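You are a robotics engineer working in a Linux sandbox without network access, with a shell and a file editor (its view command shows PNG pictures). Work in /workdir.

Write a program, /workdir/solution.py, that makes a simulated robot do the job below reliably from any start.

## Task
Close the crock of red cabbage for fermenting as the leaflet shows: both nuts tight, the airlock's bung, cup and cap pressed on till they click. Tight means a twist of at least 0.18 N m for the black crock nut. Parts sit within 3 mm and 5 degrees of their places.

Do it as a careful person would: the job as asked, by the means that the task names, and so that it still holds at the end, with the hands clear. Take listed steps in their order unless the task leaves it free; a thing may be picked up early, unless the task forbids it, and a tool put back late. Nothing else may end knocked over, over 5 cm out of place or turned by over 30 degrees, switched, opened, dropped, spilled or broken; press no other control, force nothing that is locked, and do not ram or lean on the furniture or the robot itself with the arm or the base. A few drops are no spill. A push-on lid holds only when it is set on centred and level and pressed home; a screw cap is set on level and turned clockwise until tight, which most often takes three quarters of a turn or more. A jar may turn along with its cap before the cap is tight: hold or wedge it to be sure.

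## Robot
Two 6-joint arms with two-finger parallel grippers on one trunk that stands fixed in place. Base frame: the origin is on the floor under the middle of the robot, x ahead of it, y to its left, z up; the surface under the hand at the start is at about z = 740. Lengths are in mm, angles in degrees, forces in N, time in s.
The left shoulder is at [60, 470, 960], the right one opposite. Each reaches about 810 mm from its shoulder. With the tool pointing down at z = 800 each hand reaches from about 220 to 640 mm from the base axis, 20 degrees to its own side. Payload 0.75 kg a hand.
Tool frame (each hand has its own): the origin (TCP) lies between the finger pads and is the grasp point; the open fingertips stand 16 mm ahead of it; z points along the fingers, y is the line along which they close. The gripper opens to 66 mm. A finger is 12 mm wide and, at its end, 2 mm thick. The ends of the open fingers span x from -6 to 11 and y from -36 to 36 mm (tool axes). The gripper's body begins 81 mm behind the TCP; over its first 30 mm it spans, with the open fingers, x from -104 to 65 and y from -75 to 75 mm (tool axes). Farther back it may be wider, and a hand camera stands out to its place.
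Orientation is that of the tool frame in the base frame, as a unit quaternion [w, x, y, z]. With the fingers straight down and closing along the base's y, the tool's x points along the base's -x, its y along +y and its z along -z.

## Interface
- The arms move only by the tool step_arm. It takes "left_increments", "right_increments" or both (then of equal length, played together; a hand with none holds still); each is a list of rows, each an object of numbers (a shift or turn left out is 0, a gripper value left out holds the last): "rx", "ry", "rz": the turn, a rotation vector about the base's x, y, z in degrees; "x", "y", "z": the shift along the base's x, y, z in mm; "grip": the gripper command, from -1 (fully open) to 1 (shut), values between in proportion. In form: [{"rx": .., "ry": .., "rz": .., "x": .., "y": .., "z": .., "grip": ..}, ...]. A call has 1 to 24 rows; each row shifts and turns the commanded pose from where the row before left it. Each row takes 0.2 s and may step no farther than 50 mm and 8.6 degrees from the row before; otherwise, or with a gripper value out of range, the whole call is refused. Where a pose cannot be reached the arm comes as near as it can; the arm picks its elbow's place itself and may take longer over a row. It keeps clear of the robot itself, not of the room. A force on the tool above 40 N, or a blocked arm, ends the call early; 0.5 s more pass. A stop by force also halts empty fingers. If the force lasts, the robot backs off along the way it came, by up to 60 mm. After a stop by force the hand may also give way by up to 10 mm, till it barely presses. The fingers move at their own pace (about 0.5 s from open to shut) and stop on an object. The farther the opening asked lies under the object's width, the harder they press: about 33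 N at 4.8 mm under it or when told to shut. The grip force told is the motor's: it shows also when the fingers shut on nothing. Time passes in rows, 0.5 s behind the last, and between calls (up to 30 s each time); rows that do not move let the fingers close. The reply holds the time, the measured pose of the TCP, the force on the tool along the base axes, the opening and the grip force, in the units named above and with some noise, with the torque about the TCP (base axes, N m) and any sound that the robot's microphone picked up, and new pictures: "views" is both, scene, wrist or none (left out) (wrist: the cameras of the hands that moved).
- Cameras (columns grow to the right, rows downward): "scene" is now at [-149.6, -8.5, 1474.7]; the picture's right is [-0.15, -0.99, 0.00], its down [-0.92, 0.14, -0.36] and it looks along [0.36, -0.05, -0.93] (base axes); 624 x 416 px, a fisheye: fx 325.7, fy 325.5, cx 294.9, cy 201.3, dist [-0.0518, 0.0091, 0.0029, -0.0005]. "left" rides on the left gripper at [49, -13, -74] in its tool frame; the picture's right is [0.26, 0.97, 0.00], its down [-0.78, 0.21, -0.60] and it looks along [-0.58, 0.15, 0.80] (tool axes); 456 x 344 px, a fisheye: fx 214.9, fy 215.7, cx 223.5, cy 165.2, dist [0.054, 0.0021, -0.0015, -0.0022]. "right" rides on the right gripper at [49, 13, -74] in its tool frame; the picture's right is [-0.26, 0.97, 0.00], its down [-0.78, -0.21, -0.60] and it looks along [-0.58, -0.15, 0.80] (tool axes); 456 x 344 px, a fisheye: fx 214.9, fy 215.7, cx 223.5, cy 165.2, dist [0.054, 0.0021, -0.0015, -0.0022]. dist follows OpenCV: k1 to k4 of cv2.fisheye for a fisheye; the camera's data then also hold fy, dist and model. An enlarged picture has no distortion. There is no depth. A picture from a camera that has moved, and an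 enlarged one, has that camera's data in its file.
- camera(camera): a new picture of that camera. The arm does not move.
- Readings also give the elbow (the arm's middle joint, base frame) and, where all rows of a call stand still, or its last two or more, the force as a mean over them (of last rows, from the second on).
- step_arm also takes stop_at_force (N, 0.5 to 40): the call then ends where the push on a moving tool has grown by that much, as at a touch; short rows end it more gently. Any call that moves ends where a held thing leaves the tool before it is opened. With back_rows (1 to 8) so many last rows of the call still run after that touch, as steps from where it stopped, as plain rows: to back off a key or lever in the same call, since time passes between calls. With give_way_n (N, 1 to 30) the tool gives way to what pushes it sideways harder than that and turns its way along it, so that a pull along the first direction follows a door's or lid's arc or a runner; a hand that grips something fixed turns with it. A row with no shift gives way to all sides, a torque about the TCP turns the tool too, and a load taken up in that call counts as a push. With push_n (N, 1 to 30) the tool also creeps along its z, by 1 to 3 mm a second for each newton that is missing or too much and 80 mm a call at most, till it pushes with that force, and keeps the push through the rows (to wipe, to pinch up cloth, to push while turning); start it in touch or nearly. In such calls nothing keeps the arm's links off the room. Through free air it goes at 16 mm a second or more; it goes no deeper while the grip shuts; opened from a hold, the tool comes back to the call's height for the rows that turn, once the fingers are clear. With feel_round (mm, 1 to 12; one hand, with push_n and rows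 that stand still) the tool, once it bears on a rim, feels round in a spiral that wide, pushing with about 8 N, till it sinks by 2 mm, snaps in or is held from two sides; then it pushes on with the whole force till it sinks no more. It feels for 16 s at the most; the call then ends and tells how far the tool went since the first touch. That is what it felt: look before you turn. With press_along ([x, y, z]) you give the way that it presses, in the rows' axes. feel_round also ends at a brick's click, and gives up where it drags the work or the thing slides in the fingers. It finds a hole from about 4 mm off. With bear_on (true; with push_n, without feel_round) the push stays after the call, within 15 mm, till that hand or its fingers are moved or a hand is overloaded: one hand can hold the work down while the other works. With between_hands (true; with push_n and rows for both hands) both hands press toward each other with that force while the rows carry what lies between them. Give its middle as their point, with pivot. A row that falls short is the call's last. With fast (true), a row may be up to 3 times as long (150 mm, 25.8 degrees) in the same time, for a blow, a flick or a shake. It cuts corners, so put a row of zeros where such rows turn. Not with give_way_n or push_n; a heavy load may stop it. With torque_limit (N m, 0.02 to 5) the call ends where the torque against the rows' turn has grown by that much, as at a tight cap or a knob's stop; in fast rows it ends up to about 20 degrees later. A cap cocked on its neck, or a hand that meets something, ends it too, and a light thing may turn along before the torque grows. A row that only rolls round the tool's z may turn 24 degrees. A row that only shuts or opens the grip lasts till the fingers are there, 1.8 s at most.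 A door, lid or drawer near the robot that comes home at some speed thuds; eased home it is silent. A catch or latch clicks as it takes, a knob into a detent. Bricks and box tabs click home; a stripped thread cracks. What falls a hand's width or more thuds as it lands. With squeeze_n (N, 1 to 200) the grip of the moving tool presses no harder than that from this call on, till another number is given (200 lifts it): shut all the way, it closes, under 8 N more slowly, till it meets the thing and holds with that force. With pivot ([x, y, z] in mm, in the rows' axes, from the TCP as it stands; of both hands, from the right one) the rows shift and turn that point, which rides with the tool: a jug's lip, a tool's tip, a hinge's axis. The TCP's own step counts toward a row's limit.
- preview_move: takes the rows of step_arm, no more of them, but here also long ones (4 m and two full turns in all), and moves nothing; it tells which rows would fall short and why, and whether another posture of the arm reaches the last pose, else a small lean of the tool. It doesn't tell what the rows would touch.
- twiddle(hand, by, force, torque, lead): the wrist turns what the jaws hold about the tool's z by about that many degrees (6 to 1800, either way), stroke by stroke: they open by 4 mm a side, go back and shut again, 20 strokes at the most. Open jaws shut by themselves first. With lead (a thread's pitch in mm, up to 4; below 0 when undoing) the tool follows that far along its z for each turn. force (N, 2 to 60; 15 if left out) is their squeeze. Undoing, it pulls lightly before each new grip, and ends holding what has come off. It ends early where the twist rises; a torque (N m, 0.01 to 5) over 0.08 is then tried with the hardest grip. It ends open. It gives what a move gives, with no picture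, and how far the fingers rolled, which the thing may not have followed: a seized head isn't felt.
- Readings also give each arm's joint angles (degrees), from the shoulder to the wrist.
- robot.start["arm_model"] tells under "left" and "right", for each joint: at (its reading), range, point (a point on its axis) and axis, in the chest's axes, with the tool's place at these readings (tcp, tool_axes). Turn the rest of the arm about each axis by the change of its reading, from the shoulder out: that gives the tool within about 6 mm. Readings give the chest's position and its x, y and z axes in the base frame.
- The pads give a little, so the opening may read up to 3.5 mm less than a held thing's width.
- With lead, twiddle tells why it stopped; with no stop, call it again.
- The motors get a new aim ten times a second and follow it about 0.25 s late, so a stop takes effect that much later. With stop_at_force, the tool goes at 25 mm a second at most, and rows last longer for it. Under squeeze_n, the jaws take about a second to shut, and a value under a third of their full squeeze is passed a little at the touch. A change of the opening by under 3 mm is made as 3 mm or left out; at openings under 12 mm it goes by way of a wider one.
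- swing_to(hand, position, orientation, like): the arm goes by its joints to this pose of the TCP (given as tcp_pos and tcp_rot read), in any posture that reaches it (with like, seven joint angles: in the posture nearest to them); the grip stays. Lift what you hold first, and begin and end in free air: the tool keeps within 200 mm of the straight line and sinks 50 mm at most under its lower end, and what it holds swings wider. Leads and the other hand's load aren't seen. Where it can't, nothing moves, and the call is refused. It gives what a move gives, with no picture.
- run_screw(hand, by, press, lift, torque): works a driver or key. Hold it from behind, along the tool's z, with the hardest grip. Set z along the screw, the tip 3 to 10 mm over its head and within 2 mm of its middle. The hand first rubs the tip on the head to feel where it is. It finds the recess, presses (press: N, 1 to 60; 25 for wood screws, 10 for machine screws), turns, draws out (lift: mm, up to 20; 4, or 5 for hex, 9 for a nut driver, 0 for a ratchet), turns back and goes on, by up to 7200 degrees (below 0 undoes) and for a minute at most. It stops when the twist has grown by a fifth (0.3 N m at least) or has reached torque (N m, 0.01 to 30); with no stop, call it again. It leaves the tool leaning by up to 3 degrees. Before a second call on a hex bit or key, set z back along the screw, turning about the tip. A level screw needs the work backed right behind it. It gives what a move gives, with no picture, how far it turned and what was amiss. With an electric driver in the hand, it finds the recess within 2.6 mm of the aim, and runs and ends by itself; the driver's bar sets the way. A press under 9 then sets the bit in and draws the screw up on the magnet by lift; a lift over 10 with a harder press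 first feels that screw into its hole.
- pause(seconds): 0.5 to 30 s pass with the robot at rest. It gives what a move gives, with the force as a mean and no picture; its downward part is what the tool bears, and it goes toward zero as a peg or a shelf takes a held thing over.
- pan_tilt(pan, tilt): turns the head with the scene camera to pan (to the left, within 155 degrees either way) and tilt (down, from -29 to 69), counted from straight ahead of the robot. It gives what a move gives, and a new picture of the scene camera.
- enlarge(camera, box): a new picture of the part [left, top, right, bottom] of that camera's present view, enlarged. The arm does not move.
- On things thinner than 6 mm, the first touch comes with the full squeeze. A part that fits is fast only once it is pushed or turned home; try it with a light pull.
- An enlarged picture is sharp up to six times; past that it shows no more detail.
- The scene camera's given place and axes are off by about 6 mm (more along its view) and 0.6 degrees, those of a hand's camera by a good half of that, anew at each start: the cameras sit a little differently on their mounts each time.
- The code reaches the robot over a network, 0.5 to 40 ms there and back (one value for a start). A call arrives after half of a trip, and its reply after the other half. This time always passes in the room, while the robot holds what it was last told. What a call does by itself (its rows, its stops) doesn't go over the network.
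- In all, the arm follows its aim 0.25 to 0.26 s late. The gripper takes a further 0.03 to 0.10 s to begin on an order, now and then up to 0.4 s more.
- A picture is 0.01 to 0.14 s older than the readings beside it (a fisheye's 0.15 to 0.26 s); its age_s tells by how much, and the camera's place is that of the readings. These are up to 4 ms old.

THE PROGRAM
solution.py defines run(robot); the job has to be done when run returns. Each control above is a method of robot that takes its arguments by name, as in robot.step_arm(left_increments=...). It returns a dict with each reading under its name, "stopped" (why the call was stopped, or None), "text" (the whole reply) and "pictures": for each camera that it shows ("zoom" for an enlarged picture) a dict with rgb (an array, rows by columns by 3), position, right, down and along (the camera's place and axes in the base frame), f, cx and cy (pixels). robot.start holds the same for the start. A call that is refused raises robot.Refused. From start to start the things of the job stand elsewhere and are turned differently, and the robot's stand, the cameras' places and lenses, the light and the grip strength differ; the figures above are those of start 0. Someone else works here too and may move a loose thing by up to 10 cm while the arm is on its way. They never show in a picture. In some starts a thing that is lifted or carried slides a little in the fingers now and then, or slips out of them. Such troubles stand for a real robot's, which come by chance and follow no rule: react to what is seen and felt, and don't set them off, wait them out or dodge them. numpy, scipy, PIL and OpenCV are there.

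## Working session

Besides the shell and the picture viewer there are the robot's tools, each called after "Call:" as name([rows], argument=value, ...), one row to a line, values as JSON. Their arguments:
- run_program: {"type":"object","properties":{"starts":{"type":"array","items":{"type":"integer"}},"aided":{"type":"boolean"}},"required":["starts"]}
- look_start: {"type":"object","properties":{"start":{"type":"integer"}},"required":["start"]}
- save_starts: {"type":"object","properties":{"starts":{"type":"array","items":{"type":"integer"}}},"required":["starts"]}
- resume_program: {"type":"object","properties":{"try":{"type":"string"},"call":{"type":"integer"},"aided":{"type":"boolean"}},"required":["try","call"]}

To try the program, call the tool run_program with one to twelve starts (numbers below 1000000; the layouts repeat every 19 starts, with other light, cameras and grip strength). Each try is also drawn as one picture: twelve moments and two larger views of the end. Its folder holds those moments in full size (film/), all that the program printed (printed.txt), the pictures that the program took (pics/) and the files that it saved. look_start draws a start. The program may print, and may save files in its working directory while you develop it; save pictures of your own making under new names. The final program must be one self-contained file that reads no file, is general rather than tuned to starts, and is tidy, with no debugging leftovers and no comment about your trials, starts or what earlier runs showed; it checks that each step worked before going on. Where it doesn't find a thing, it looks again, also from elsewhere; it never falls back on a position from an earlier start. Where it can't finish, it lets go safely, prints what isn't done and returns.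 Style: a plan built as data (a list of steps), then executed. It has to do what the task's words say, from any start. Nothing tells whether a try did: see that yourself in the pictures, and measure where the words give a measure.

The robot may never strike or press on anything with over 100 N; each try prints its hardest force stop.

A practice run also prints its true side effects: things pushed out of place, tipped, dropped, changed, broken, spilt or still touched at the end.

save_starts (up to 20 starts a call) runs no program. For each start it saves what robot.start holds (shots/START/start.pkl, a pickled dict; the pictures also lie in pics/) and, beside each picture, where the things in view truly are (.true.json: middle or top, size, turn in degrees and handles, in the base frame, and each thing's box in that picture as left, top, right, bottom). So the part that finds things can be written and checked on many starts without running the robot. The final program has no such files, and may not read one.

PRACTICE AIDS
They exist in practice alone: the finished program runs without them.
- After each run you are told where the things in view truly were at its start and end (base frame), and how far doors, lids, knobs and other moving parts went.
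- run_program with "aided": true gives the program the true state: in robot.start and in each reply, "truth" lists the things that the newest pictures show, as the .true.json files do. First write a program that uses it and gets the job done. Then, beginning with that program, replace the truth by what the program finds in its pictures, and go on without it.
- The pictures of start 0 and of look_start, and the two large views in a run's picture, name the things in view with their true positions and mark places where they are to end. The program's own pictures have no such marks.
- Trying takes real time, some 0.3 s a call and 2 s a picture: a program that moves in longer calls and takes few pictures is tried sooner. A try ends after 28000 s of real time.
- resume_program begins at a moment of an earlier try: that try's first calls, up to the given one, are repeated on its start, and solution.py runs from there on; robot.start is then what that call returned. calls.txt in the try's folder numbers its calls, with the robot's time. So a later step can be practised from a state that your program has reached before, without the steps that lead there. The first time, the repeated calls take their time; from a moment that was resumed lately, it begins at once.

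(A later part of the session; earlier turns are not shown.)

```bash
cd /workdir && cat parts/e_sight.py parts/g_choose.py
```

```text
# ---------------------------------------------------------------- Looking

GOOD_FIT, SURE_FIT = 0.42, 0.5
ON_TABLE = (4, 4, 0.2, 0.1, 0.1, 3)
PROPPED = (3, 3, 2, 3, 3, 3)
IN_HAND = (1.5, 1.5, 1.5, 3, 3, 3)
Find = namedtuple('Find', 'merit T sigma H S fit')
COLOUR_SPREAD = np.array([0.35, 0.12, 0.11])


class Sight:
    """Keeps the belief up to date from the three cameras."""

    def __init__(self, robot):
        self.robot, self.belief, self.lenses = robot, Belief(), robot.start['pictures']
        self.hands, self.cameras, self.mounts, self.widths = {}, {}, {}, {}
        for side in SIDES:
            self.hands[side] = hand = HandFrame(self.belief, side, tool_pose(robot.start, side))
            self.mounts[side] = inv(hand.read) @ camera_pose(self.lenses[side])
            self.cameras[side] = Frame(self.belief, self.mounts[side], (2.5, 2.5, 4.5, 0.3, 0.3, 0.3), hand)
            self.widths[side] = robot.start[side + '_gripper_width']
        self.cameras['scene'] = Frame(self.belief, camera_pose(self.lenses['scene']), (4, 4, 8, 0.5, 0.5, 0.5))
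        self.things = {name: Thing(self.belief, name, kind) for label, kind in KINDS.items()
                       for name in (('left nut', 'right nut') if label == 'nut' else (label,))}
        self.table, self.sounds, self.enough = None, [], GOOD_FIT

    def ask(self, control, **arguments):
        """Calls the robot, and takes in the sounds and readings of its reply."""
        try:
            reply = getattr(self.robot, control)(**arguments)
        except self.robot.Refused as refusal:
            raise Trouble('%s is refused: %s' % (control, refusal))
        self.sounds += re.findall('[a-z]+', str(reply.get('heard', '')))
        for side, hand in self.hands.items():
            if side + '_tcp_pos' in reply:
                hand.take_reading(tool_pose(reply, side))
                self.widths[side] = reply[side + '_gripper_width']
        return reply

    def known(self, *but):
        return [thing for thing in self.things.values() if thing.known and thing not in but]

    def picture(self, camera, X, margin=6):
        """An enlarged picture round the points X, or None if they are out of view."""
        lens, X = self.lenses[camera], carry(inv(self.cameras[camera].T), X)
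        size = np.array(np.shape(lens['rgb'])[1::-1])
        X = X[X[:, 2] > 0.5 * norm(X, axis=1)]
        if not len(X):
            return None
        uv = fisheye_pixel(lens, X)
        half = np.maximum(np.ptp(uv, axis=0) / 2 + margin, max(size[0] / 11, 42 * lens['f'] / norm(X.mean(0))))
        middle = (uv.min(0) + uv.max(0)) / 2
        low, high = np.maximum(middle - half, 0), np.minimum(middle + half, size)
        if (high - low).min() < 30:
            return None
        pic = Picture(self.ask('enlarge', camera=camera, box=[int(v) for v in (*low, *high)])['pictures']['zoom'], camera)
        if camera in SIDES:
            self.hands[camera].take_reading(pic.T @ inv(self.mounts[camera]))
        return pic

    def in_the_way(self, camera, thing, company):
        """The shapes, with their poses in the camera, that lie before or behind the thing, farthest first."""
        back = inv(self.cameras[camera].T)
        bodies = [(other.kind.shape, back @ other.T, other.middle, other.radius)
                  for other in self.known(thing, *company)]
        for side, hand in self.hands.items():
            bodies.append((fingers(self.widths[side] - 0.5), back @ hand.T, (0, 0, -35), 90))
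            if side != camera:
                bodies.append((HAND_BODY, back @ hand.T, (0, 0, -130), 130))
                bodies.append(([FOREARM], back @ hand.chain(hand.read)[2], (150, 0, 0), 160))
        at = carry(back, thing.centre)
        reach = max(norm(other.centre - thing.centre) + other.radius for other in [thing, *company]) + 15

        def width(X, radius):
            return np.degrees(np.arcsin(radius / norm(X))) if norm(X) > radius else 180
        bodies.sort(key=lambda body: -norm(carry(body[1], body[2])))
        return [(shape, where) for shape, where, middle, radius in bodies for X in [carry(where, middle)]
                if angle(X, at) < width(X, radius) + width(at, reach)]

    def sighting(self, camera, thing):
        """The thing's pose in the camera, its Jacobian, and its covariance with what any one picture gets wrong."""
        where, H = thing.seen_from(self.cameras[camera])
        eye, size = inv(where)[:3, 3], thing.radius
        blur = np.diag([0.1 ** 2 + (norm(eye) / 3000) ** 2] * 3 + [0.1 ** 2 + (8 / size) ** 2] * 3)
        blur[:3, :3] += np.outer(eye, eye) * (0.002 + 0.1 / size) ** 2
        return where, H, H @ self.belief.P @ H.T + blur

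    def observe(self, pic, camera, thing, doubt=None, company=()):
        """Fits the thing, as one with its company, in the picture, and believes a good fit. Gives its quality.

        The thing may have moved by `doubt` or by three times that, but only a clearly better fit proves it.
        """
        if pic is None:
            return 0.
        where, H, S = self.sighting(camera, thing)
        if any(other.root is not thing.root for other in company):
            S += np.eye(6)
        shape, others = thing.shape(company), self.in_the_way(camera, thing, company)
        fit, moved = fit_shape(pic, shape, where, S, others), np.zeros(6)
        for times, needless in ((1, 0.8), (3, 0.55)):
            if doubt and fit.outline and fit.quality < needless:
                wider = fit_shape(pic, shape, where, S + times ** 2 * thing.doubt(doubt), others)
                if (wider.quality > max(1.2 * fit.quality + 0.04, SURE_FIT)
                        and wider.support > 1.15 * fit.support + thing.radius / 4):
                    fit, moved = wider, np.multiply(doubt, times)
        self.last_fit, self.last_S = fit, S #DEV
        if fit.quality > GOOD_FIT:
            thing.loosen(moved)
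            self.belief.correct(H, S + thing.doubt(moved), fit.nudge, fit.info)
        return fit.quality

    def look(self, camera, thing, doubt=None, company=()):
        """Takes a picture of the thing and observes it there."""
        return self.observe(self.picture(camera, carry(thing.T, thing.cloud[::5])), camera, thing, doubt, company)

    def insist(self, thing, quality):
        if quality < self.enough:
            raise Trouble('the %s is not where it was' % thing.name)

    def expect(self, camera, thing):
        """Sees the loose thing where it is believed to lie, or else forgets where and how it lay."""
        quality = self.look(camera, thing, PROPPED if thing.kind.props else ON_TABLE)
        if quality < self.enough:
            thing.known = False
            thing.missed.append(thing.centre)
        self.insist(thing, quality)

    def see_table(self, side):
        """Learns how a hand lies from all things in its view: first from all as one, which no stray edge can fake."""
        things = sorted(self.known(self.things['leaflet'], self.things['stand']), key=lambda thing: -thing.radius)
        pic = self.picture(side, cloud_of(things), 25)
        if self.observe(pic, side, things[0], None, things) < GOOD_FIT:
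            return False
        for thing in things:
            self.observe(pic, side, thing)
        return True

    def see_fingers(self, side):
        """Learns from the fingertips how the hand's camera sits on its mount."""
        camera, width = self.cameras[side], self.widths[side]
        tips = carry(self.hands[side].T, list(product((-12, 18), (-width / 2 - 14, width / 2 + 14), (-8, 16))))
        pic, where = self.picture(side, tips), inv(camera.local)
        H = np.zeros((6, len(self.belief.P)))
        H[:, camera.index] = -passed_on(where)
        S = H @ self.belief.P @ H.T + np.diag([0.15] * 6) ** 2
        fit = fit_shape(pic, fingers(width), where, S)
        if fit.quality > GOOD_FIT:
            self.belief.correct(H, S, fit.nudge, fit.info)
        return fit.quality > GOOD_FIT

    def overview(self, camera='scene'):
        """A picture of all that the arms reach, and its colours against the table's. The first also finds the table."""
        pic = self.picture(camera, list(product(np.linspace(230, 800, 9), np.linspace(-560, 560, 15), (TABLE,))))
        log = np.log(cv2.GaussianBlur(pic.rgb, (0, 0), 1) + 12)
        greenness = cv2.morphologyEx(log @ np.float32([-1.5, 2.1, -0.6]), cv2.MORPH_OPEN, np.ones((5, 5)))
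        green = np.uint8(greenness > np.percentile(greenness, 97) - 0.09)
        _, labels, stats, _ = cv2.connectedComponentsWithStats(cv2.dilate(green, np.ones((25, 25))))
        top = (labels == 1 + stats[1:, cv2.CC_STAT_AREA].argmax()) & (green > 0)
        if self.table is None:
            corners = self.on_plane(pic, cv2.convexHull(np.argwhere(top)[:, ::-1].astype(np.int32))[:, 0], TABLE)
            self.table = cv2.boxPoints(cv2.minAreaRect(corners[:, :2].astype(np.float32)))
        log -= np.median(log[top], 0)
        return pic, np.stack([log.mean(-1), log[..., 0] - log[..., 1], log[..., 2] - log[..., 1]], -1)

    def on_plane(self, pic, uv, z):
        T = self.cameras[pic.camera].T
        rays = np.c_[(uv - pic.c) / pic.f, np.ones(len(uv))] @ T[:3, :3].T
        return T[:3, 3] + rays * (z - T[2, 3]) / rays[:, 2:]

    def inside_table(self, xy):
        """How far a point lies inside the table's edge."""
        return cv2.pointPolygonTest(self.table, (float(xy[0]), float(xy[1])), True)

    def spots(self, pic, colours, thing):
        """The likeliest places where the overview shows a patch of the thing's colour and size."""
        colour, inner, outer, height = thing.mark
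        cell = max(2.5, outer / 16)
        grid = np.stack(np.meshgrid(np.arange(150, 900 + 2 * outer, cell), np.arange(-750, 750, cell), [TABLE + height]), -1)[:, :, 0]
        spread = np.maximum(COLOUR_SPREAD, 0.2 * np.abs(colour))
        alike = np.exp(-0.5 * (((colours - colour) / spread) ** 2).sum(-1)).astype(np.float32)
        camera = self.cameras[pic.camera].T
        uv = pic.pixel(carry(inv(camera), grid))
        plan = sample(alike, uv) * pic.shows(uv)
        half = int((1.6 * outer + 4) / cell)
        r = np.hypot(*np.mgrid[-half:half + 1, -half:half + 1]) * cell
        patch = (r >= inner) & (r <= outer)
        round_it = ((r > 1.2 * outer + 2) & (r < 1.6 * outer + 4)) | (r < inner - 18)
        score = cv2.filter2D(plan, -1, patch / patch.sum() - 0.8 * round_it / round_it.sum())
        peaks = (score == cv2.dilate(score, np.ones((half, half)))) & (score > 0.1)
        twins = [other for other in self.known(*thing.stack) if other.name in ('leaflet', 'stand')
                 or norm((np.array(other.kind.mark[0]) - colour) / COLOUR_SPREAD) < 2]
        found = []
        for value, X in sorted(zip(score[peaks], grid[peaks]), key=lambda peak: -peak[0]):
            behind = self.on_plane(pic, pic.pixel(carry(inv(camera), [X])), TABLE + max(1, height - 40))
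            taken = any(body.hides(carry(inv(other.T), behind), carry(inv(other.T), camera[:3, 3]))[0]
                        for other in twins for body in other.kind.shape if body.look != BRINE)
            if self.inside_table(X) > -thing.overhang - 13 and not taken and all(norm(other.centre - X) > 16 for other in twins):
                found.append((value, X))
        return found[:8]

    def finds_at(self, camera, thing, X, bonus):
        """Yields the good fits of the thing about X, in every way that it may lie. Where it was missed, they count less."""
        kind, zoom = thing.kind, self.picture(camera, np.r_[circle(8), [[0, 0, 0.7], [0, 0, -0.7]]] * (thing.radius + 12) + X)
        for tilt in kind.rests + kind.props if zoom else ():
            lying, propped = 0 < tilt < 180, tilt in kind.props
            for yaw in range(0, 360 if lying else kind.period or 1, 30 if kind.period != 360 else 90):
                T = shift(z=3 * propped) @ thing.resting(X, tilt, yaw)
                sigma = np.r_[[4 + thing.radius / 10] * 2, [2.5 if propped else 0.2] * 3, 14 if lying or kind.period else 0.1]
                thing.put(T, sigma)
                where, H, S = self.sighting(camera, thing)
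                fit = fit_shape(zoom, thing.shape(thing.stack), where, S, self.in_the_way(camera, thing, thing.stack))
                centre = carry(T @ nudge(fit.nudge), thing.middle)
                glimpsed = camera in SIDES and fit.support < 22
                if fit.quality > GOOD_FIT and self.inside_table(centre) > -thing.overhang and not glimpsed:
                    misses = sum(norm(centre - place) < 15 for place in thing.missed)
                    yield Find(fit.quality + bonus - tilt / 2500 - 0.03 * lying * propped - 0.2 * misses, T, sigma, H, S, fit)

    def find(self, thing, pic, colours):
        """Looks for the thing all over the table. Weak spots are tried only where the strong ones give nothing sure."""
        spots, finds = self.spots(pic, colours, thing), []
        if thing.name == 'holder' and self.things['cup'].known:
            spots.insert(0, (0.1, np.r_[self.things['cup'].centre[:2], TABLE + 14]))
        for rank, (value, X) in enumerate(spots):
            if (rank < 3 and value > 0.55 * spots[0][0]) or not any(find.merit > 0.7 for find in finds):
                new = list(self.finds_at(pic.camera, thing, X, 0.3 * value)) #DEV
                if new: b = max(new, key=lambda f: f.merit); print('   spot %s %s #%d %.2f merit %.2f q %.2f sup %.0f' % (pic.camera, thing.name, rank, value, b.merit, b.fit.quality, b.fit.support), carry(b.T @ nudge(b.fit.nudge), thing.middle).round(0), round(angle(b.T[:3, 2], (0, 0, 1)))) #DEV
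                finds += new; continue #DEV
                finds += self.finds_at(pic.camera, thing, X, 0.3 * value)
        thing.known = bool(finds)
        if finds:
            best = max(finds, key=lambda find: find.merit)
            thing.put(best.T, best.sigma)
            self.belief.correct(best.H, best.S, best.fit.nudge, best.fit.info)
        return thing.known

    def find_turn(self, pic, thing):
        """Tries the stack in every turn about its axis: lugs are small, and a wrong turn fits nearly as well."""
        where, _, S = self.sighting('scene', thing)
        S += thing.doubt((1, 1, 0, 0, 0, 5))
        shape, others = thing.shape(thing.stack), self.in_the_way('scene', thing, thing.stack)
        fits = {yaw: fit_shape(pic, shape, where @ turn('z', yaw), S, others) for yaw in range(-90, 90, 15)}
        yaw = max(fits, key=lambda yaw: fits[yaw].quality + 0.03 * (yaw == 0))
        if fits[yaw].quality > GOOD_FIT and abs(yaw + fits[yaw].nudge[5]) > 4:
            print('  TURNED', yaw + fits[yaw].nudge[5], np.array([fit.quality for fit in fits.values()])) #DEV
            thing.spin(yaw + fits[yaw].nudge[5])
            thing.loosen((1, 1, 0, 0, 0, 3))

    def inspect(self, root):
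        """Looks closely at a stack from the head, at the whole and at each thing. Gives each thing's quality."""
        pic = self.picture('scene', cloud_of(root.stack), 12)
        if pic and self.things['lid'].parent is not root:
            self.find_turn(pic, root)
        self.observe(pic, 'scene', root, ON_TABLE, root.stack)
        return {thing: self.observe(pic, 'scene', thing) for thing in root.stack}


def tool_pose(reply, side):
    return pose(Rotation.from_quat(np.roll(reply[side + '_tcp_rot'], -1)).as_matrix(), reply[side + '_tcp_pos'])


# ---------------------------------------------------------------- Choosing arm and grasp

LEANS = np.arange(-180, 180, 7.5)
YAWS = np.arange(0, 360, 15)
OPEN = 66
Way = namedtuple('Way', 'cost side thing grasp goal')
Stop = namedtuple('Stop', 'T cost blockers')


def grasps(grip):
    """The hand's poses on a thing, by hold, lean and yaw."""
    pad = shift(-2.8, 0, grip.depth - 16)
    holds = [[shift(0, side * grip.offset, height) @ pointing(0, lean) @ pad for lean in LEANS]
             for height in grip.heights for side in ((1, -1) if grip.offset else (0,))]
    return np.array([turn('z', yaw) for yaw in YAWS]) @ np.array(holds)[:, :, None]


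def posture_costs(hand, poses, lift):
    """How awkward it is to come down on each of these poses from `lift` above. A stretched arm is unsteady."""
    stretched = np.array([-45 * SIDES[hand.side], 55, 55, 0, 70, 0])
    misread = joints(hand.side, hand.reading_for(forward(hand.side, stretched))) - stretched
    low, high = [joints(hand.side, shift(z=z) @ poses.reshape(-1, 4, 4)) + misread for z in (0, lift)]
    costs = strain(low) + 0.5 * strain(high) + (low[:, 3] / 120) ** 2 + (low[:, 5] / 200) ** 2
    costs += (np.maximum(70 - low[:, 2], 0) / 17) ** 2
    return costs.reshape(poses.shape[:-2])


def room_costs(poses, costs, hand, cloud):
    """Adds how tight it is for the hand at each pose. As a last resort it may use up a little of its berth."""
    costs = np.where((poses[..., 2, :3] @ hand.corners.T + poses[..., 2, 3:]).min(-1) > TABLE + 0.5, costs, np.inf)
    for k in map(tuple, np.argwhere(np.isfinite(costs))):
        gap = hand.room(poses[k], cloud)
        if gap > -2:
            gap = min(gap, hand.room(shift(z=35) @ poses[k], cloud))
        costs[k] += 4 / (gap + 0.5) if gap > 0.3 else 6.5 - 5 * gap if gap > -2 else np.inf
    return costs


def opening(grip):
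    return min(OPEN, grip.width + 14)


class Chooser:
    """Finds the hand and grasp that take a thing to its goal, if need be by way of a stop on the table.

    A grasp that was tried before, where the thing still lies, costs more each time.
    """

    def __init__(self, sight, thing, goal, lift):
        self.sight, self.thing, self.goal, self.grip = sight, thing, goal, thing.kind.grip
        self.grasps, self.tilt = grasps(self.grip), thing.lying if thing.tilt > 45 else 0
        self.level = np.eye(4) if thing.kind.period else turn('z', heading(thing.T[2, :2]))
        self.picks = self.costs(thing.T @ self.level, 50, opening(self.grip))
        self.puts = self.costs(goal, lift, self.grip.width + 7, np.where(abs(LEANS) < 70, (LEANS / 40) ** 2, np.inf)[:, None])
        for costs in self.puts.values():
            costs[2:] = np.inf
        for side, T in thing.tried:
            unlike = (thing.T @ self.level @ self.grasps - T) / [0.5, 0.5, 0.5, 40]
            self.picks[side] += 2 * np.exp(-(unlike ** 2).sum((-2, -1)))

    def costs(self, T, lift, width=None, extra=0, gone=()):
        """For each hand, what each grasp costs on the thing at T. Without a width, room is not minded."""
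        poses, found = T @ self.grasps, {}
        for side in SIDES:
            costs = posture_costs(self.sight.hands[side], poses, lift) + 6 * poses[..., 2, 1] ** 2 + extra
            if width:
                cloud = np.r_[cloud_of(self.sight.known(self.thing, *gone)), carry(T, self.thing.cloud)]
                costs = room_costs(poses, costs, Hand(width), cloud)
            found[side] = costs
        return found

    def hop(self, picks, puts, goal):
        """The best way from a pick to a put with one hold."""
        ways = []
        for side in SIDES:
            put = puts[side]
            if self.thing.kind.period:
                total = picks[side] + np.minimum(put, np.roll(put, len(YAWS) // 2, -1))
            else:
                total = picks[side] + put.min(-1, keepdims=True)
            best = np.unravel_index(total.argmin(), total.shape)
            ways.append(Way(total[best], side, self.thing, self.level @ self.grasps[best], goal))
        return min(ways, key=lambda way: way.cost)

    def stops(self, reserved):
        """Places on the table that a hand fit to pick and one fit to put both reach. Much smaller things may make way."""
        thing, found = self.thing, []
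        places = np.array([xy for xy in product(range(260, 720, 12), range(-400, 400, 12))
                           if self.sight.inside_table(xy) > thing.radius / 2 + 25])
        for costs in (self.picks, self.puts):
            places = places[np.any([(norm(places - shoulder(side)[:2], axis=1) < 745) & np.isfinite(costs[side].min())
                                    for side in SIDES], 0)]
        small = [other for other in self.sight.known() if other.kind.grip and other.parent is None
                 and other.radius < 0.5 * thing.radius and not other.tilt > 45]
        clouds = [np.r_[cloud_of(self.sight.known(thing, *small)), reserved]] + [cloud_of([other]) for other in small]
        trees = [cKDTree(cloud[:, :2]) for cloud in clouds]
        for yaw in range(0, 360 if self.tilt else thing.kind.period or 1, 30) if len(places) else ():
            T = thing.resting((0, 0), self.tilt, yaw)
            plan = carry(T, thing.cloud)[:, :2]
            plan = plan[np.unique((plan / 10).round(), axis=0, return_index=True)[1]]
            gaps = np.array([tree.query(places[:, None] + plan, distance_upper_bound=60)[0].min(1) for tree in trees])
            for xy, gap in zip(places, gaps.T):
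                blockers = [other for other, near in zip(small, gap[1:] <= 11) if near]
                if gap[0] > 11:
                    found.append(Stop(shift(*xy) @ T, 1.5 + 8 / (gap[gap > 11].min() - 8) + 2.5 * len(blockers), blockers))
        return [found[k] for k in np.random.default_rng(0).permutation(len(found))[:700]]

    def by_stop(self, stop, width=None, extra=0):
        there = self.costs(stop.T, 50, width, extra, stop.blockers)
        first = self.hop(self.picks, there, stop.T)
        return first._replace(cost=first.cost + stop.cost + self.hop(there, self.puts, self.goal).cost)

    def detour(self, reserved=np.zeros((0, 3))):
        """The first move of the best way by a stop: that of the thing itself, or of another that has to make way."""
        alone, width = self.thing.resting((600, 0), self.tilt), opening(self.grip)
        bare = room_costs(alone @ self.grasps, np.zeros(self.grasps.shape[:3]), Hand(width), carry(alone, self.thing.cloud))
        likely = sorted(self.stops(reserved), key=lambda stop: self.by_stop(stop, extra=bare).cost)[:36:3]
        way, stop = min([(self.by_stop(stop, width), stop) for stop in likely], key=lambda pair: pair[0].cost,
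                        default=(Way(np.inf, *[None] * 4), None))
        if np.isfinite(way.cost) and stop.blockers:
            taken = carry(stop.T @ np.diag([1.2, 1.2, 1, 1]), self.thing.cloud)
            first = Chooser(self.sight, stop.blockers[0], shift(*self.goal[:2, 3], TABLE + 170), 20).detour(taken)
            return first._replace(cost=way.cost if np.isfinite(first.cost) else np.inf)
        return way

    def best(self):
        way = self.hop(self.picks, self.puts, self.goal)
        if way.cost > 6.5:
            way = min(way, self.detour(), key=lambda way: way.cost)
        if not np.isfinite(way.cost):
            raise Trouble('no grasp reaches the ' + self.thing.name)
        return way
```

```bash
cd /workdir && cat parts/g_wind.py parts/b_shapes.py
```

```text
# ---------------------------------------------------------------- Turning a nut

class Winder:
    """Turns a nut clockwise in strokes about its stud. The shoulder rests, as it would stick where it turns back."""
    GAP, PITCH, SNUG = 42, 1.0, 0.22
    SHARES = np.linspace(0, 1, 13)

    def __init__(self, sight, arms, nut, seat):
        self.sight, self.nut, self.seat = sight, nut, seat
        self.home, self.bias, self.share, self.excess = self.place, np.zeros(6), 0, 0
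        hand, cloud = Hand(self.GAP), cloud_of(sight.known(nut))
        for self.lean, self.arm in product(range(0, 55, 3), arms):
            self.half = min(75, np.degrees(np.arccos(1 - 14 / max(14, 200 * np.sin(np.radians(self.lean))))))
            middle = self.arm.joints_for(self.hand_at(self.home, 0.7 * self.half, self.lean))
            if middle[2] > 52:
                self.plan(middle[1])
                if np.isfinite(strain(self.path)).all() and min(hand.room(T, cloud) for T in self.poses) > 0:
                    return
        raise Trouble('no hand can turn the ' + nut.name)

    @property
    def place(self):
        return np.r_[self.nut.centre[:2], (self.nut.parent.T @ self.seat)[2, 3] + 14]

    @property
    def gap(self):
        """How far the nut stands over its seat."""
        return self.nut.local[2, 3] - self.seat[2, 3]

    def hand_at(self, place, yaw, lean):
        azimuth = heading(self.home - shoulder(self.arm.side))
        return shift(*place) @ pointing(azimuth + yaw, lean) @ shift(-2.8, 0, -10.5)

    def plan(self, level):
        """Lays out a stroke with the shoulder at this angle. It draws the nut a little toward where it first was."""
        pull, self.poses = np.clip(0.5 * (self.home - self.place), -1.2, 1.2), []
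        for share in self.SHARES:
            at, yaw, lean = self.place + share * pull, self.half * (1 - 2 * share), self.lean
            for _ in range(3):
                a, b = [self.arm.joints_for(self.hand_at(at, yaw, lean + more))[1] for more in (0, 1)]
                lean -= np.clip((a - level) / (b - a), -6, 6)
            self.poses.append(self.hand_at(at, yaw, lean))
        self.path = np.array([self.arm.joints_for(T) for T in self.poses])

    def aims(self, start, end):
        """The commands from one share of the stroke to another."""
        way = np.clip(np.gradient(self.path, axis=0) / 0.15, -1, 1) * (1 if end > start else -1)
        aims = self.path + way * Arm.FRICTION + self.bias
        aims[:, 1] = self.arm.aim[1]
        return list(interp1d(self.SHARES, aims, axis=0)(np.linspace(start, end, int(11.9 * abs(end - start)) + 2)))

    def look(self):
        sight, side = self.sight, self.arm.side
        pic = sight.picture(side, carry(self.nut.T, self.nut.cloud), 45)
        sight.observe(pic, side, self.nut.root, ON_TABLE, self.nut.root.stack)
        sight.insist(self.nut, sight.observe(pic, side, self.nut, IN_HAND))

    def approach(self):
        arm = self.arm
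        arm.open(self.GAP)
        arm.travel(arm.within_reach(shift(z=40) @ self.poses[0]))
        self.look()
        self.plan(self.path[0, 1])
        arm.move(arm.within_reach(shift(z=35) @ self.poses[0]), 4)
        arm.sink(shift(z=14) @ self.poses[0])
        arm.line_up(self.poses[0], 1.5)
        arm.lower(self.poses[0], 5)
        arm.aim_at([arm.aim - [0, 0.6, 0, 0, 0, 0]])

    def grip(self, squeeze):
        """Swings back, and grips the nut where it is now seen."""
        arm = self.arm
        if self.share:
            arm.aim_at(self.aims(self.share, 0), rest=0)
        self.look()
        self.plan(arm.q[1])
        for _ in range(5):
            if norm(arm.miss(self.poses[0])[:3] * [1, 1, 0.4]) < 1:
                break
            arm.aim_at([arm.aim + 0.6 * arm.mend(self.poses[0], True)], rest=0)
        self.bias += arm.aim - self.aims(0, 0)[0]
        arm.shut(squeeze)

    def stroke(self, squeeze, pace, enough):
        """Turns in steps of `pace` degrees. Tells whether the twists beyond a snug one have summed up to enough."""
        arm, shares = self.arm, np.linspace(0, 1, int(2 * self.half / pace) + 2)
        self.grip(squeeze)
        twists = []
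        for start, self.share in zip(shares, shares[1:]):
            arm.aim_at(self.aims(start, self.share)[int(start > 0):], rest=0)
            self.twist = arm.reply[arm.side + '_ft_torque'][2]
            twists.append(self.twist)
            self.excess = max(0, self.excess + self.twist - self.SNUG)
            if self.excess > enough:
                break
        print('  stroke', self.sight.robot.n, 'gap %.1f' % self.gap, 'drift', (self.place - self.home)[:2].round(1), twists, arm.width) #DEV
        arm.open(self.GAP)
        self.nut.absorb(np.r_[0, 0, -self.PITCH * self.share * self.half / 180, 0, 0, 0])
        self.nut.loosen((0, 0, 0.2, 0, 0, 0))
        self.nut.parent.loosen((1.5, 1.5, 0, 0, 0, 1))
        return self.excess > enough

    def run_down(self, gap):
        if not any(self.gap < gap or self.stroke(20, 40, 0.08) for _ in range(int(2000 / self.half))):
            raise Trouble('the %s does not go down its stud' % self.nut.name)

    def tighten(self):
        self.run_down(1.3)
        if not any(self.stroke(200, 8, 0.33) for _ in range(int(500 / self.half))) or self.gap > 1.8:
            raise Trouble('the %s does not get tight' % self.nut.name)


# ---------------------------------------------------------------- Shapes

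# Materials: their colours and speckle, and how they stand out from the table in their features.
ANY, STEEL, WHITE, BLACK, RED, BLUE, WOOD, BRINE, STONE, CLEAR = range(10)
COLOURS = np.array([[85, 105, 65, 0], [85, 105, 65, 0], [225, 212, 185, 0], [32, 30, 28, 0], [190, 50, 22, 0],
                    [45, 95, 150, 0], [195, 145, 75, 0], [80, 52, 32, 0], [110, 100, 85, 1], [170, 164, 146, 0]])
ON_GREEN = np.array([[0, 0, 0, 0], [0, 0, 0, 0], [1.2, 0, 2, 0], [-1.3, 0, 0, 0], [0, 2.5, 0, 0],
                     [0, -1.8, 2.2, 0], [0.25, 4, -1.5, 0], [0, 4, 0, 0], [0, 3, 3, 0.3], [1.2, 0, 2, 0]])


def circle(count, phase=0.):
    a = np.linspace(0, 2 * np.pi, count, endpoint=False) + phase
    return np.c_[np.cos(a), np.sin(a), 0 * a]


def along(a, b, step):
    return np.linspace(a, b, int(np.ceil(norm(b - a) / step)) + 1)


class Lathe:
    """A turned body. The profile (r, z) runs outward, up and inward again; creases are corners seen face on."""

    def __init__(self, profile, look=ANY, creases=(), at=(0, 0), solid=True, drawn=True):
        self.v, self.at = np.array(profile, float), np.array([*at, 0.])
        self.look, self.creases, self.solid, self.drawn = look, creases, solid, drawn
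        self.d = np.diff(self.v, axis=0)
        self.n = unit(self.d)[:, ::-1] * [1, -1]

    def points(self, step):
        rings = np.concatenate([along(a, b, step)[1:] for a, b in zip(self.v, self.v[1:]) if norm(b - a) > 1.2])
        return np.concatenate([circle(int(6.3 * r / step) + 4, z) * r + [0, 0, z] for r, z in rings]) + self.at

    def edges(self, eye, step):
        """Yields the points, tangents, normals and looks of the edges that face the eye."""
        eye = eye - self.at
        for i in range(1, len(self.v) - 1):
            (r, z), n0, n1 = self.v[i], self.n[i - 1], self.n[i]
            out = circle(int(np.clip(6.3 * r / step, 20, 200)), i)
            X, T = out * r + [0, 0, z], out[:, [1, 0, 2]] * [-1, 1, 0]
            N0, N1 = out * n0[0] + [0, 0, n0[1]], out * n1[0] + [0, 0, n1[1]]
            seen0, seen1 = (N0 * (eye - X)).sum(1) > 0, (N1 * (eye - X)).sum(1) > 0
            if n0[0] * n1[1] - n0[1] * n1[0] > 0:
                k = seen0 != seen1
                yield X[k] + self.at, T[k], (N0 + N1)[k], self.look
            if i in self.creases:
                k = seen0 & seen1
                yield X[k] + self.at, T[k], (N0 + N1)[k], ANY
        for (r, z), d, n in zip(self.v, self.d, self.n):
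            if n[0] < 0.7 or d[1] < 2.5:
                continue
            grazing = (r - n[1] * (eye[2] - z) / n[0]) / max(np.hypot(*eye[:2]), 1e-6)
            if abs(grazing) < 0.98:
                count = max(1, int(d[1] / step))
                t = (np.arange(count)[:, None] + 0.5) / count
                for a in np.arctan2(eye[1], eye[0]) + np.arccos(grazing) * np.array([1, -1]):
                    out = np.array([np.cos(a), np.sin(a), 0])
                    T = out * d[0] + [0, 0, d[1]]
                    yield (out * r + [0, 0, z] + t * T + self.at, unit(T) + 0 * t,
                           out * n[0] + [0, 0, n[1]] + 0 * t, self.look)

    def hides(self, X, eye):
        hit = np.zeros(len(X), bool)
        if not self.solid:
            return hit
        D, far, X = unit(eye - X), norm(eye - X, axis=1)[:, None], X - self.at
        dd, xd, xx = [(a[:, :2] * b[:, :2]).sum(1)[:, None] for a, b in ((D, D), (X, D), (X, X))]
        rise = np.where(self.d[:, 1] == 0, 1e-4, self.d[:, 1])
        r0, r1 = self.v[:-1, 0] + self.d[:, 0] / rise * (X[:, 2:] - self.v[:-1, 1]), self.d[:, 0] / rise * D[:, 2:]
        a, b, c = dd - r1 * r1 + 1e-12, xd - r0 * r1, xx - r0 * r0
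        square = b * b - a * c
        for sign in (1, -1):
            t = (-b + sign * np.sqrt(np.maximum(square, 0))) / a
            share = (X[:, 2:] + t * D[:, 2:] - self.v[:-1, 1]) / rise
            hit |= ((square > 0) & (t > 0.5) & (t < far) & (share > 0) & (share < 1)).any(1)
        return hit


class Block:
    """A convex body, given by its corners. Its edges count only beyond a radius."""
    solid = True

    def __init__(self, corners, look=BLACK, beyond=np.inf):
        self.v, self.look, self.beyond, self.drawn = np.array(corners, float), look, beyond, beyond < np.inf
        hull = ConvexHull(self.v)
        self.planes = np.unique(hull.equations.round(6), axis=0)
        self.faces, self.sides = hull.simplices, []
        for f, near in enumerate(hull.neighbors):
            for g in near[near > f]:
                n0, n1 = hull.equations[f, :3], hull.equations[g, :3]
                if n0 @ n1 < 0.99999:
                    i, j = set(hull.simplices[f]) & set(hull.simplices[g])
                    self.sides.append((self.v[i], self.v[j], n0, n1))

    def points(self, step):
        X = np.concatenate([along(p, q, step / 2) for a, b, c in self.v[self.faces]
                            for p, q in np.linspace([a, a], [b, c], int(2 * np.ptp(self.v, axis=0).max() / step) + 2)])
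        return np.r_[self.v, X[np.unique((X / step).round(), axis=0, return_index=True)[1]]]

    def distance(self, X):
        return (X @ self.planes[:, :3].T + self.planes[:, 3]).max(-1)

    def edges(self, eye, step):
        for a, b, n0, n1 in self.sides:
            count = int(norm(b - a) / step)
            if count and (n0 @ (eye - a) > 0) != (n1 @ (eye - a) > 0):
                X = a + (np.arange(count)[:, None] + 0.5) / count * (b - a)
                X = X[norm(X[:, :2], axis=1) >= self.beyond]
                yield X, unit(b - a) + 0 * X, n0 + n1 + 0 * X, self.look

    def hides(self, X, eye):
        gap, rate = X @ self.planes[:, :3].T + self.planes[:, 3], unit(eye - X) @ self.planes[:, :3].T
        t = -gap / np.where(np.abs(rate) < 1e-9, 1e-9, rate)
        enter, leave = np.where(rate < 0, t, 0).max(1), np.where(rate >= 0, t, 1e9).min(1)
        return (leave > enter + 0.05) & (leave > 0.5) & (enter < norm(eye - X, axis=1))


class Placed:
    """A body at the pose T."""

    def __init__(self, body, T, drawn):
        self.body, self.T, self.back, self.look, self.drawn = body, T, inv(T), body.look, body.drawn and drawn

    def edges(self, eye, step):
        for X, tangents, normals, look in self.body.edges(carry(self.back, eye), step):
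            yield carry(self.T, X), tangents @ self.back[:3, :3], normals @ self.back[:3, :3], look

    def hides(self, X, eye):
        return self.body.hides(carry(self.back, X), carry(self.back, eye))


def box(x, y, z, look=BLACK, beyond=np.inf):
    return Block(list(product(x, y, z)), look, beyond)


def ring(inner, outer, height, chamfer):
    return [(inner, 0), (outer - chamfer, 0), (outer, chamfer), (outer, height - chamfer),
            (outer - chamfer, height), (inner, height), (inner, 0), (inner + 0.1, 0)]


def fingers(width):
    """Both fingers at this opening, in the tool's frame: tip, shank and foot of each."""
    def section(z, sign):
        t = (16 - z) / 61
        return list(product((-1.85 - 21.8 * t, 8.1 + 11.9 * t),
                            sign * (width / 2 + np.array([6 * t, 1.7 + 27.3 * t])), [z]))
    return [body for sign in (1, -1) for body in (
        Block(section(16, sign) + section(-16, sign), beyond=0), Block(section(-15, sign) + section(-47, sign)),
        box((-24, 30), sign * (width / 2 + np.array([5, 30])), (-84, -46)))]


HAND_BODY = [box((-26, 32), (-76, 76), (-114, -81)), box((-105, -55), (-23, 23), (-140, -90)),
             box((-60, 25), (-25, 25), (-145, -110)), box((30, 63), (-25, 25), (-92, -62)),
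             box((-24, 24), (-30, 30), (-230, -140))]
FOREARM = box((0, 300), (-32, 32), (-28, 28))
ROBOT_DECK = box((-300, 180), (-640, 640), (TABLE, 836))

# mark: a telling patch: its colour against the table's, its inner and outer radius, and its height.
# period: the turn that changes nothing (0: any). rests, props: its tilts when lying free, and when held up by something.
# A grip has a width, a depth between the fingertips, heights to choose from, and a distance from the axis. The jaws
# may shut by `give` more than the width. Heights past the second are good only for a move on the table.
Grip = namedtuple('Grip', 'width depth heights offset give soft', defaults=(0, 6, False))
Kind = namedtuple('Kind', 'shape mark grip mass period rests props', defaults=(None, 0.01, 0, (0,), ()))
STUD = 95.2
KINDS = {
    'leaflet': Kind(
        [Block([(x, y + t, z) for x, (y, z), t in product((-210, 210), ((-97, 76), (51, 333.5)), (0, 1))], WHITE, 0)],
        ((0.63, 0.09, 0.26), 0, 250, 255), period=360),
    'stand': Kind([box((-186, 186), (-106, 60), (0, 68), WOOD)], None),
    'crock': Kind(
        [Lathe([(0, 0), (70, 0), (73, 3), (73, 92.5)], BRINE, drawn=False),
         Lathe([(61.05, 90), (61.05, 50), (0, 50)], BRINE, drawn=False),
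         Lathe([(72, 92.5), (77.9, 92.5), (78.1, 92.8), (78.1, 100.5), (77.9, 100.7), (64.7, 100.7), (64.7, 106.2),
                (64.2, 106.7), (61.1, 106.7), (61.05, 106.6), (61.05, 90), (61.05, 89)], WHITE, (10,)),
         *[box((s * 68, s * 106), (-8.5, 8.5), (76.8, 87.5), STEEL, 79) for s in (1, -1)],
         *[Lathe([(3, 87.5), (3, 131.2), (1.8, 132.7), (0, 132.7)], STEEL, at=(s * STUD, 0)) for s in (1, -1)]],
        ((0.49, 0.16, 0.08), 61, 78, 102), period=180),
    'lid': Kind(
        [Lathe([(12.2, 0), (76.55, 0), (78, 1.45), (78, 9.55), (76.55, 11), (22.9, 11)], WOOD),
         Lathe([(22.9, 11), (22.9, 27.25), (22.15, 28), (12.2, 28), (12.2, 0)], WOOD, (3,)),
         *[box((s * 70, s * 110), (-13.9, 13.9), (0, 10), WOOD, 79) for s in (1, -1)],
         *[Lathe([(6, 10.05), (3.9, 10.05), (3.9, 0)], ANY, (1,), (s * STUD, 0), False) for s in (1, -1)]],
        ((0.21, 0.34, -0.18), 0, 78, 10), Grip(46, 7, (21,)), 0.15, 180),
    'press': Kind(
        [Lathe(ring(0, 58, 5.07, 0.5)[:6], WHITE), Lathe([(8.9, 5.07), (8.9, 40), (6.9, 42), (0, 42)], WHITE)],
        ((0.51, 0.14, 0.18), 0, 58, 5), Grip(18, 8, (28, 34)), 0.06),
    'gasket': Kind([Lathe(ring(67, 76.9, 8.6, 0.5), RED)], ((-0.3, 0.82, -0.48), 66, 78, 6), Grip(10, 3, (7,), 72), 0.04),
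    'weight': Kind([Lathe(ring(10.7, 27, 24, 1.8)[:7], STONE)], ((0.08, 0.18, 0.17), 0, 30, 16), Grip(54, 8, (14,)), 0.12,
                   rests=(0, 90)),
    'cap': Kind([Lathe([(0, 0), (23, 0), (23, 19), (21, 21), (0, 21)], RED)], ((-0.43, 1.47, 0), 0, 25, 14),
                Grip(46, 7, (13,)), rests=(0, 90)),
    'bung': Kind(
        [Lathe([(5.3, 0), (10.05, 0), (10.4, 0.35), (10.4, 13.1), (16.6, 13.1), (17, 13.5), (17, 23.6), (16.6, 24),
                (5.3, 24), (5.3, 0)], BLUE, (8,))],
        ((-0.15, -0.4, 0.62), 0, 18, 18), Grip(34, 4, (21.5,), give=12, soft=True), rests=(0, 64, 180)),
    'nut': Kind(
        [Lathe([(3.4, 0), (7.8, 0), (7.8, 5.9), (13.7, 5.9), (14.7, 6.9), (14.7, 17), (13.7, 18), (3.4, 18),
                (3.4, 0)], BLACK, (7,))],
        ((-0.8, 0.21, 0.19), 0, 16, 13), Grip(29.5, 6, (12, 13, 8)), rests=(0, 90, 180)),
    'float': Kind([Lathe([(0, 0), (11, 0), (11, 35.5), (8.5, 38), (0, 38)], WHITE, (3,))], ((0.55, 0.13, 0.19), 0, 15, 20),
                  Grip(22, 4, (34,)), rests=(0, 90)),
    'cup': Kind(
        [Lathe([(0, 0), (3.4, 0), (4.9, 1.3), (4.9, 16), (19, 16), (19, 49), (22, 49), (22, 52), (19, 52), (19, 59.1),
                (18.2, 60), (16.8, 60), (16.8, 20), (0, 20)], CLEAR), Lathe([(5, 20), (5, 62), (0, 62)], CLEAR, drawn=False)],
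        ((0.5, 0.11, 0.2), 0, 25, 28), Grip(41, 7, (38, 28, 51), give=9), rests=(85, 180), props=(0, 98)),
    'holder': Kind([box((-24, 24), (-24, 24), (0, 21), WOOD, 0),
                    Lathe([(8, 21.05), (5.8, 21.05), (5.8, 5)], ANY, (1,), solid=False)],
                   ((0.2, 0.37, -0.2), 0, 28, 14), period=90),
}
```

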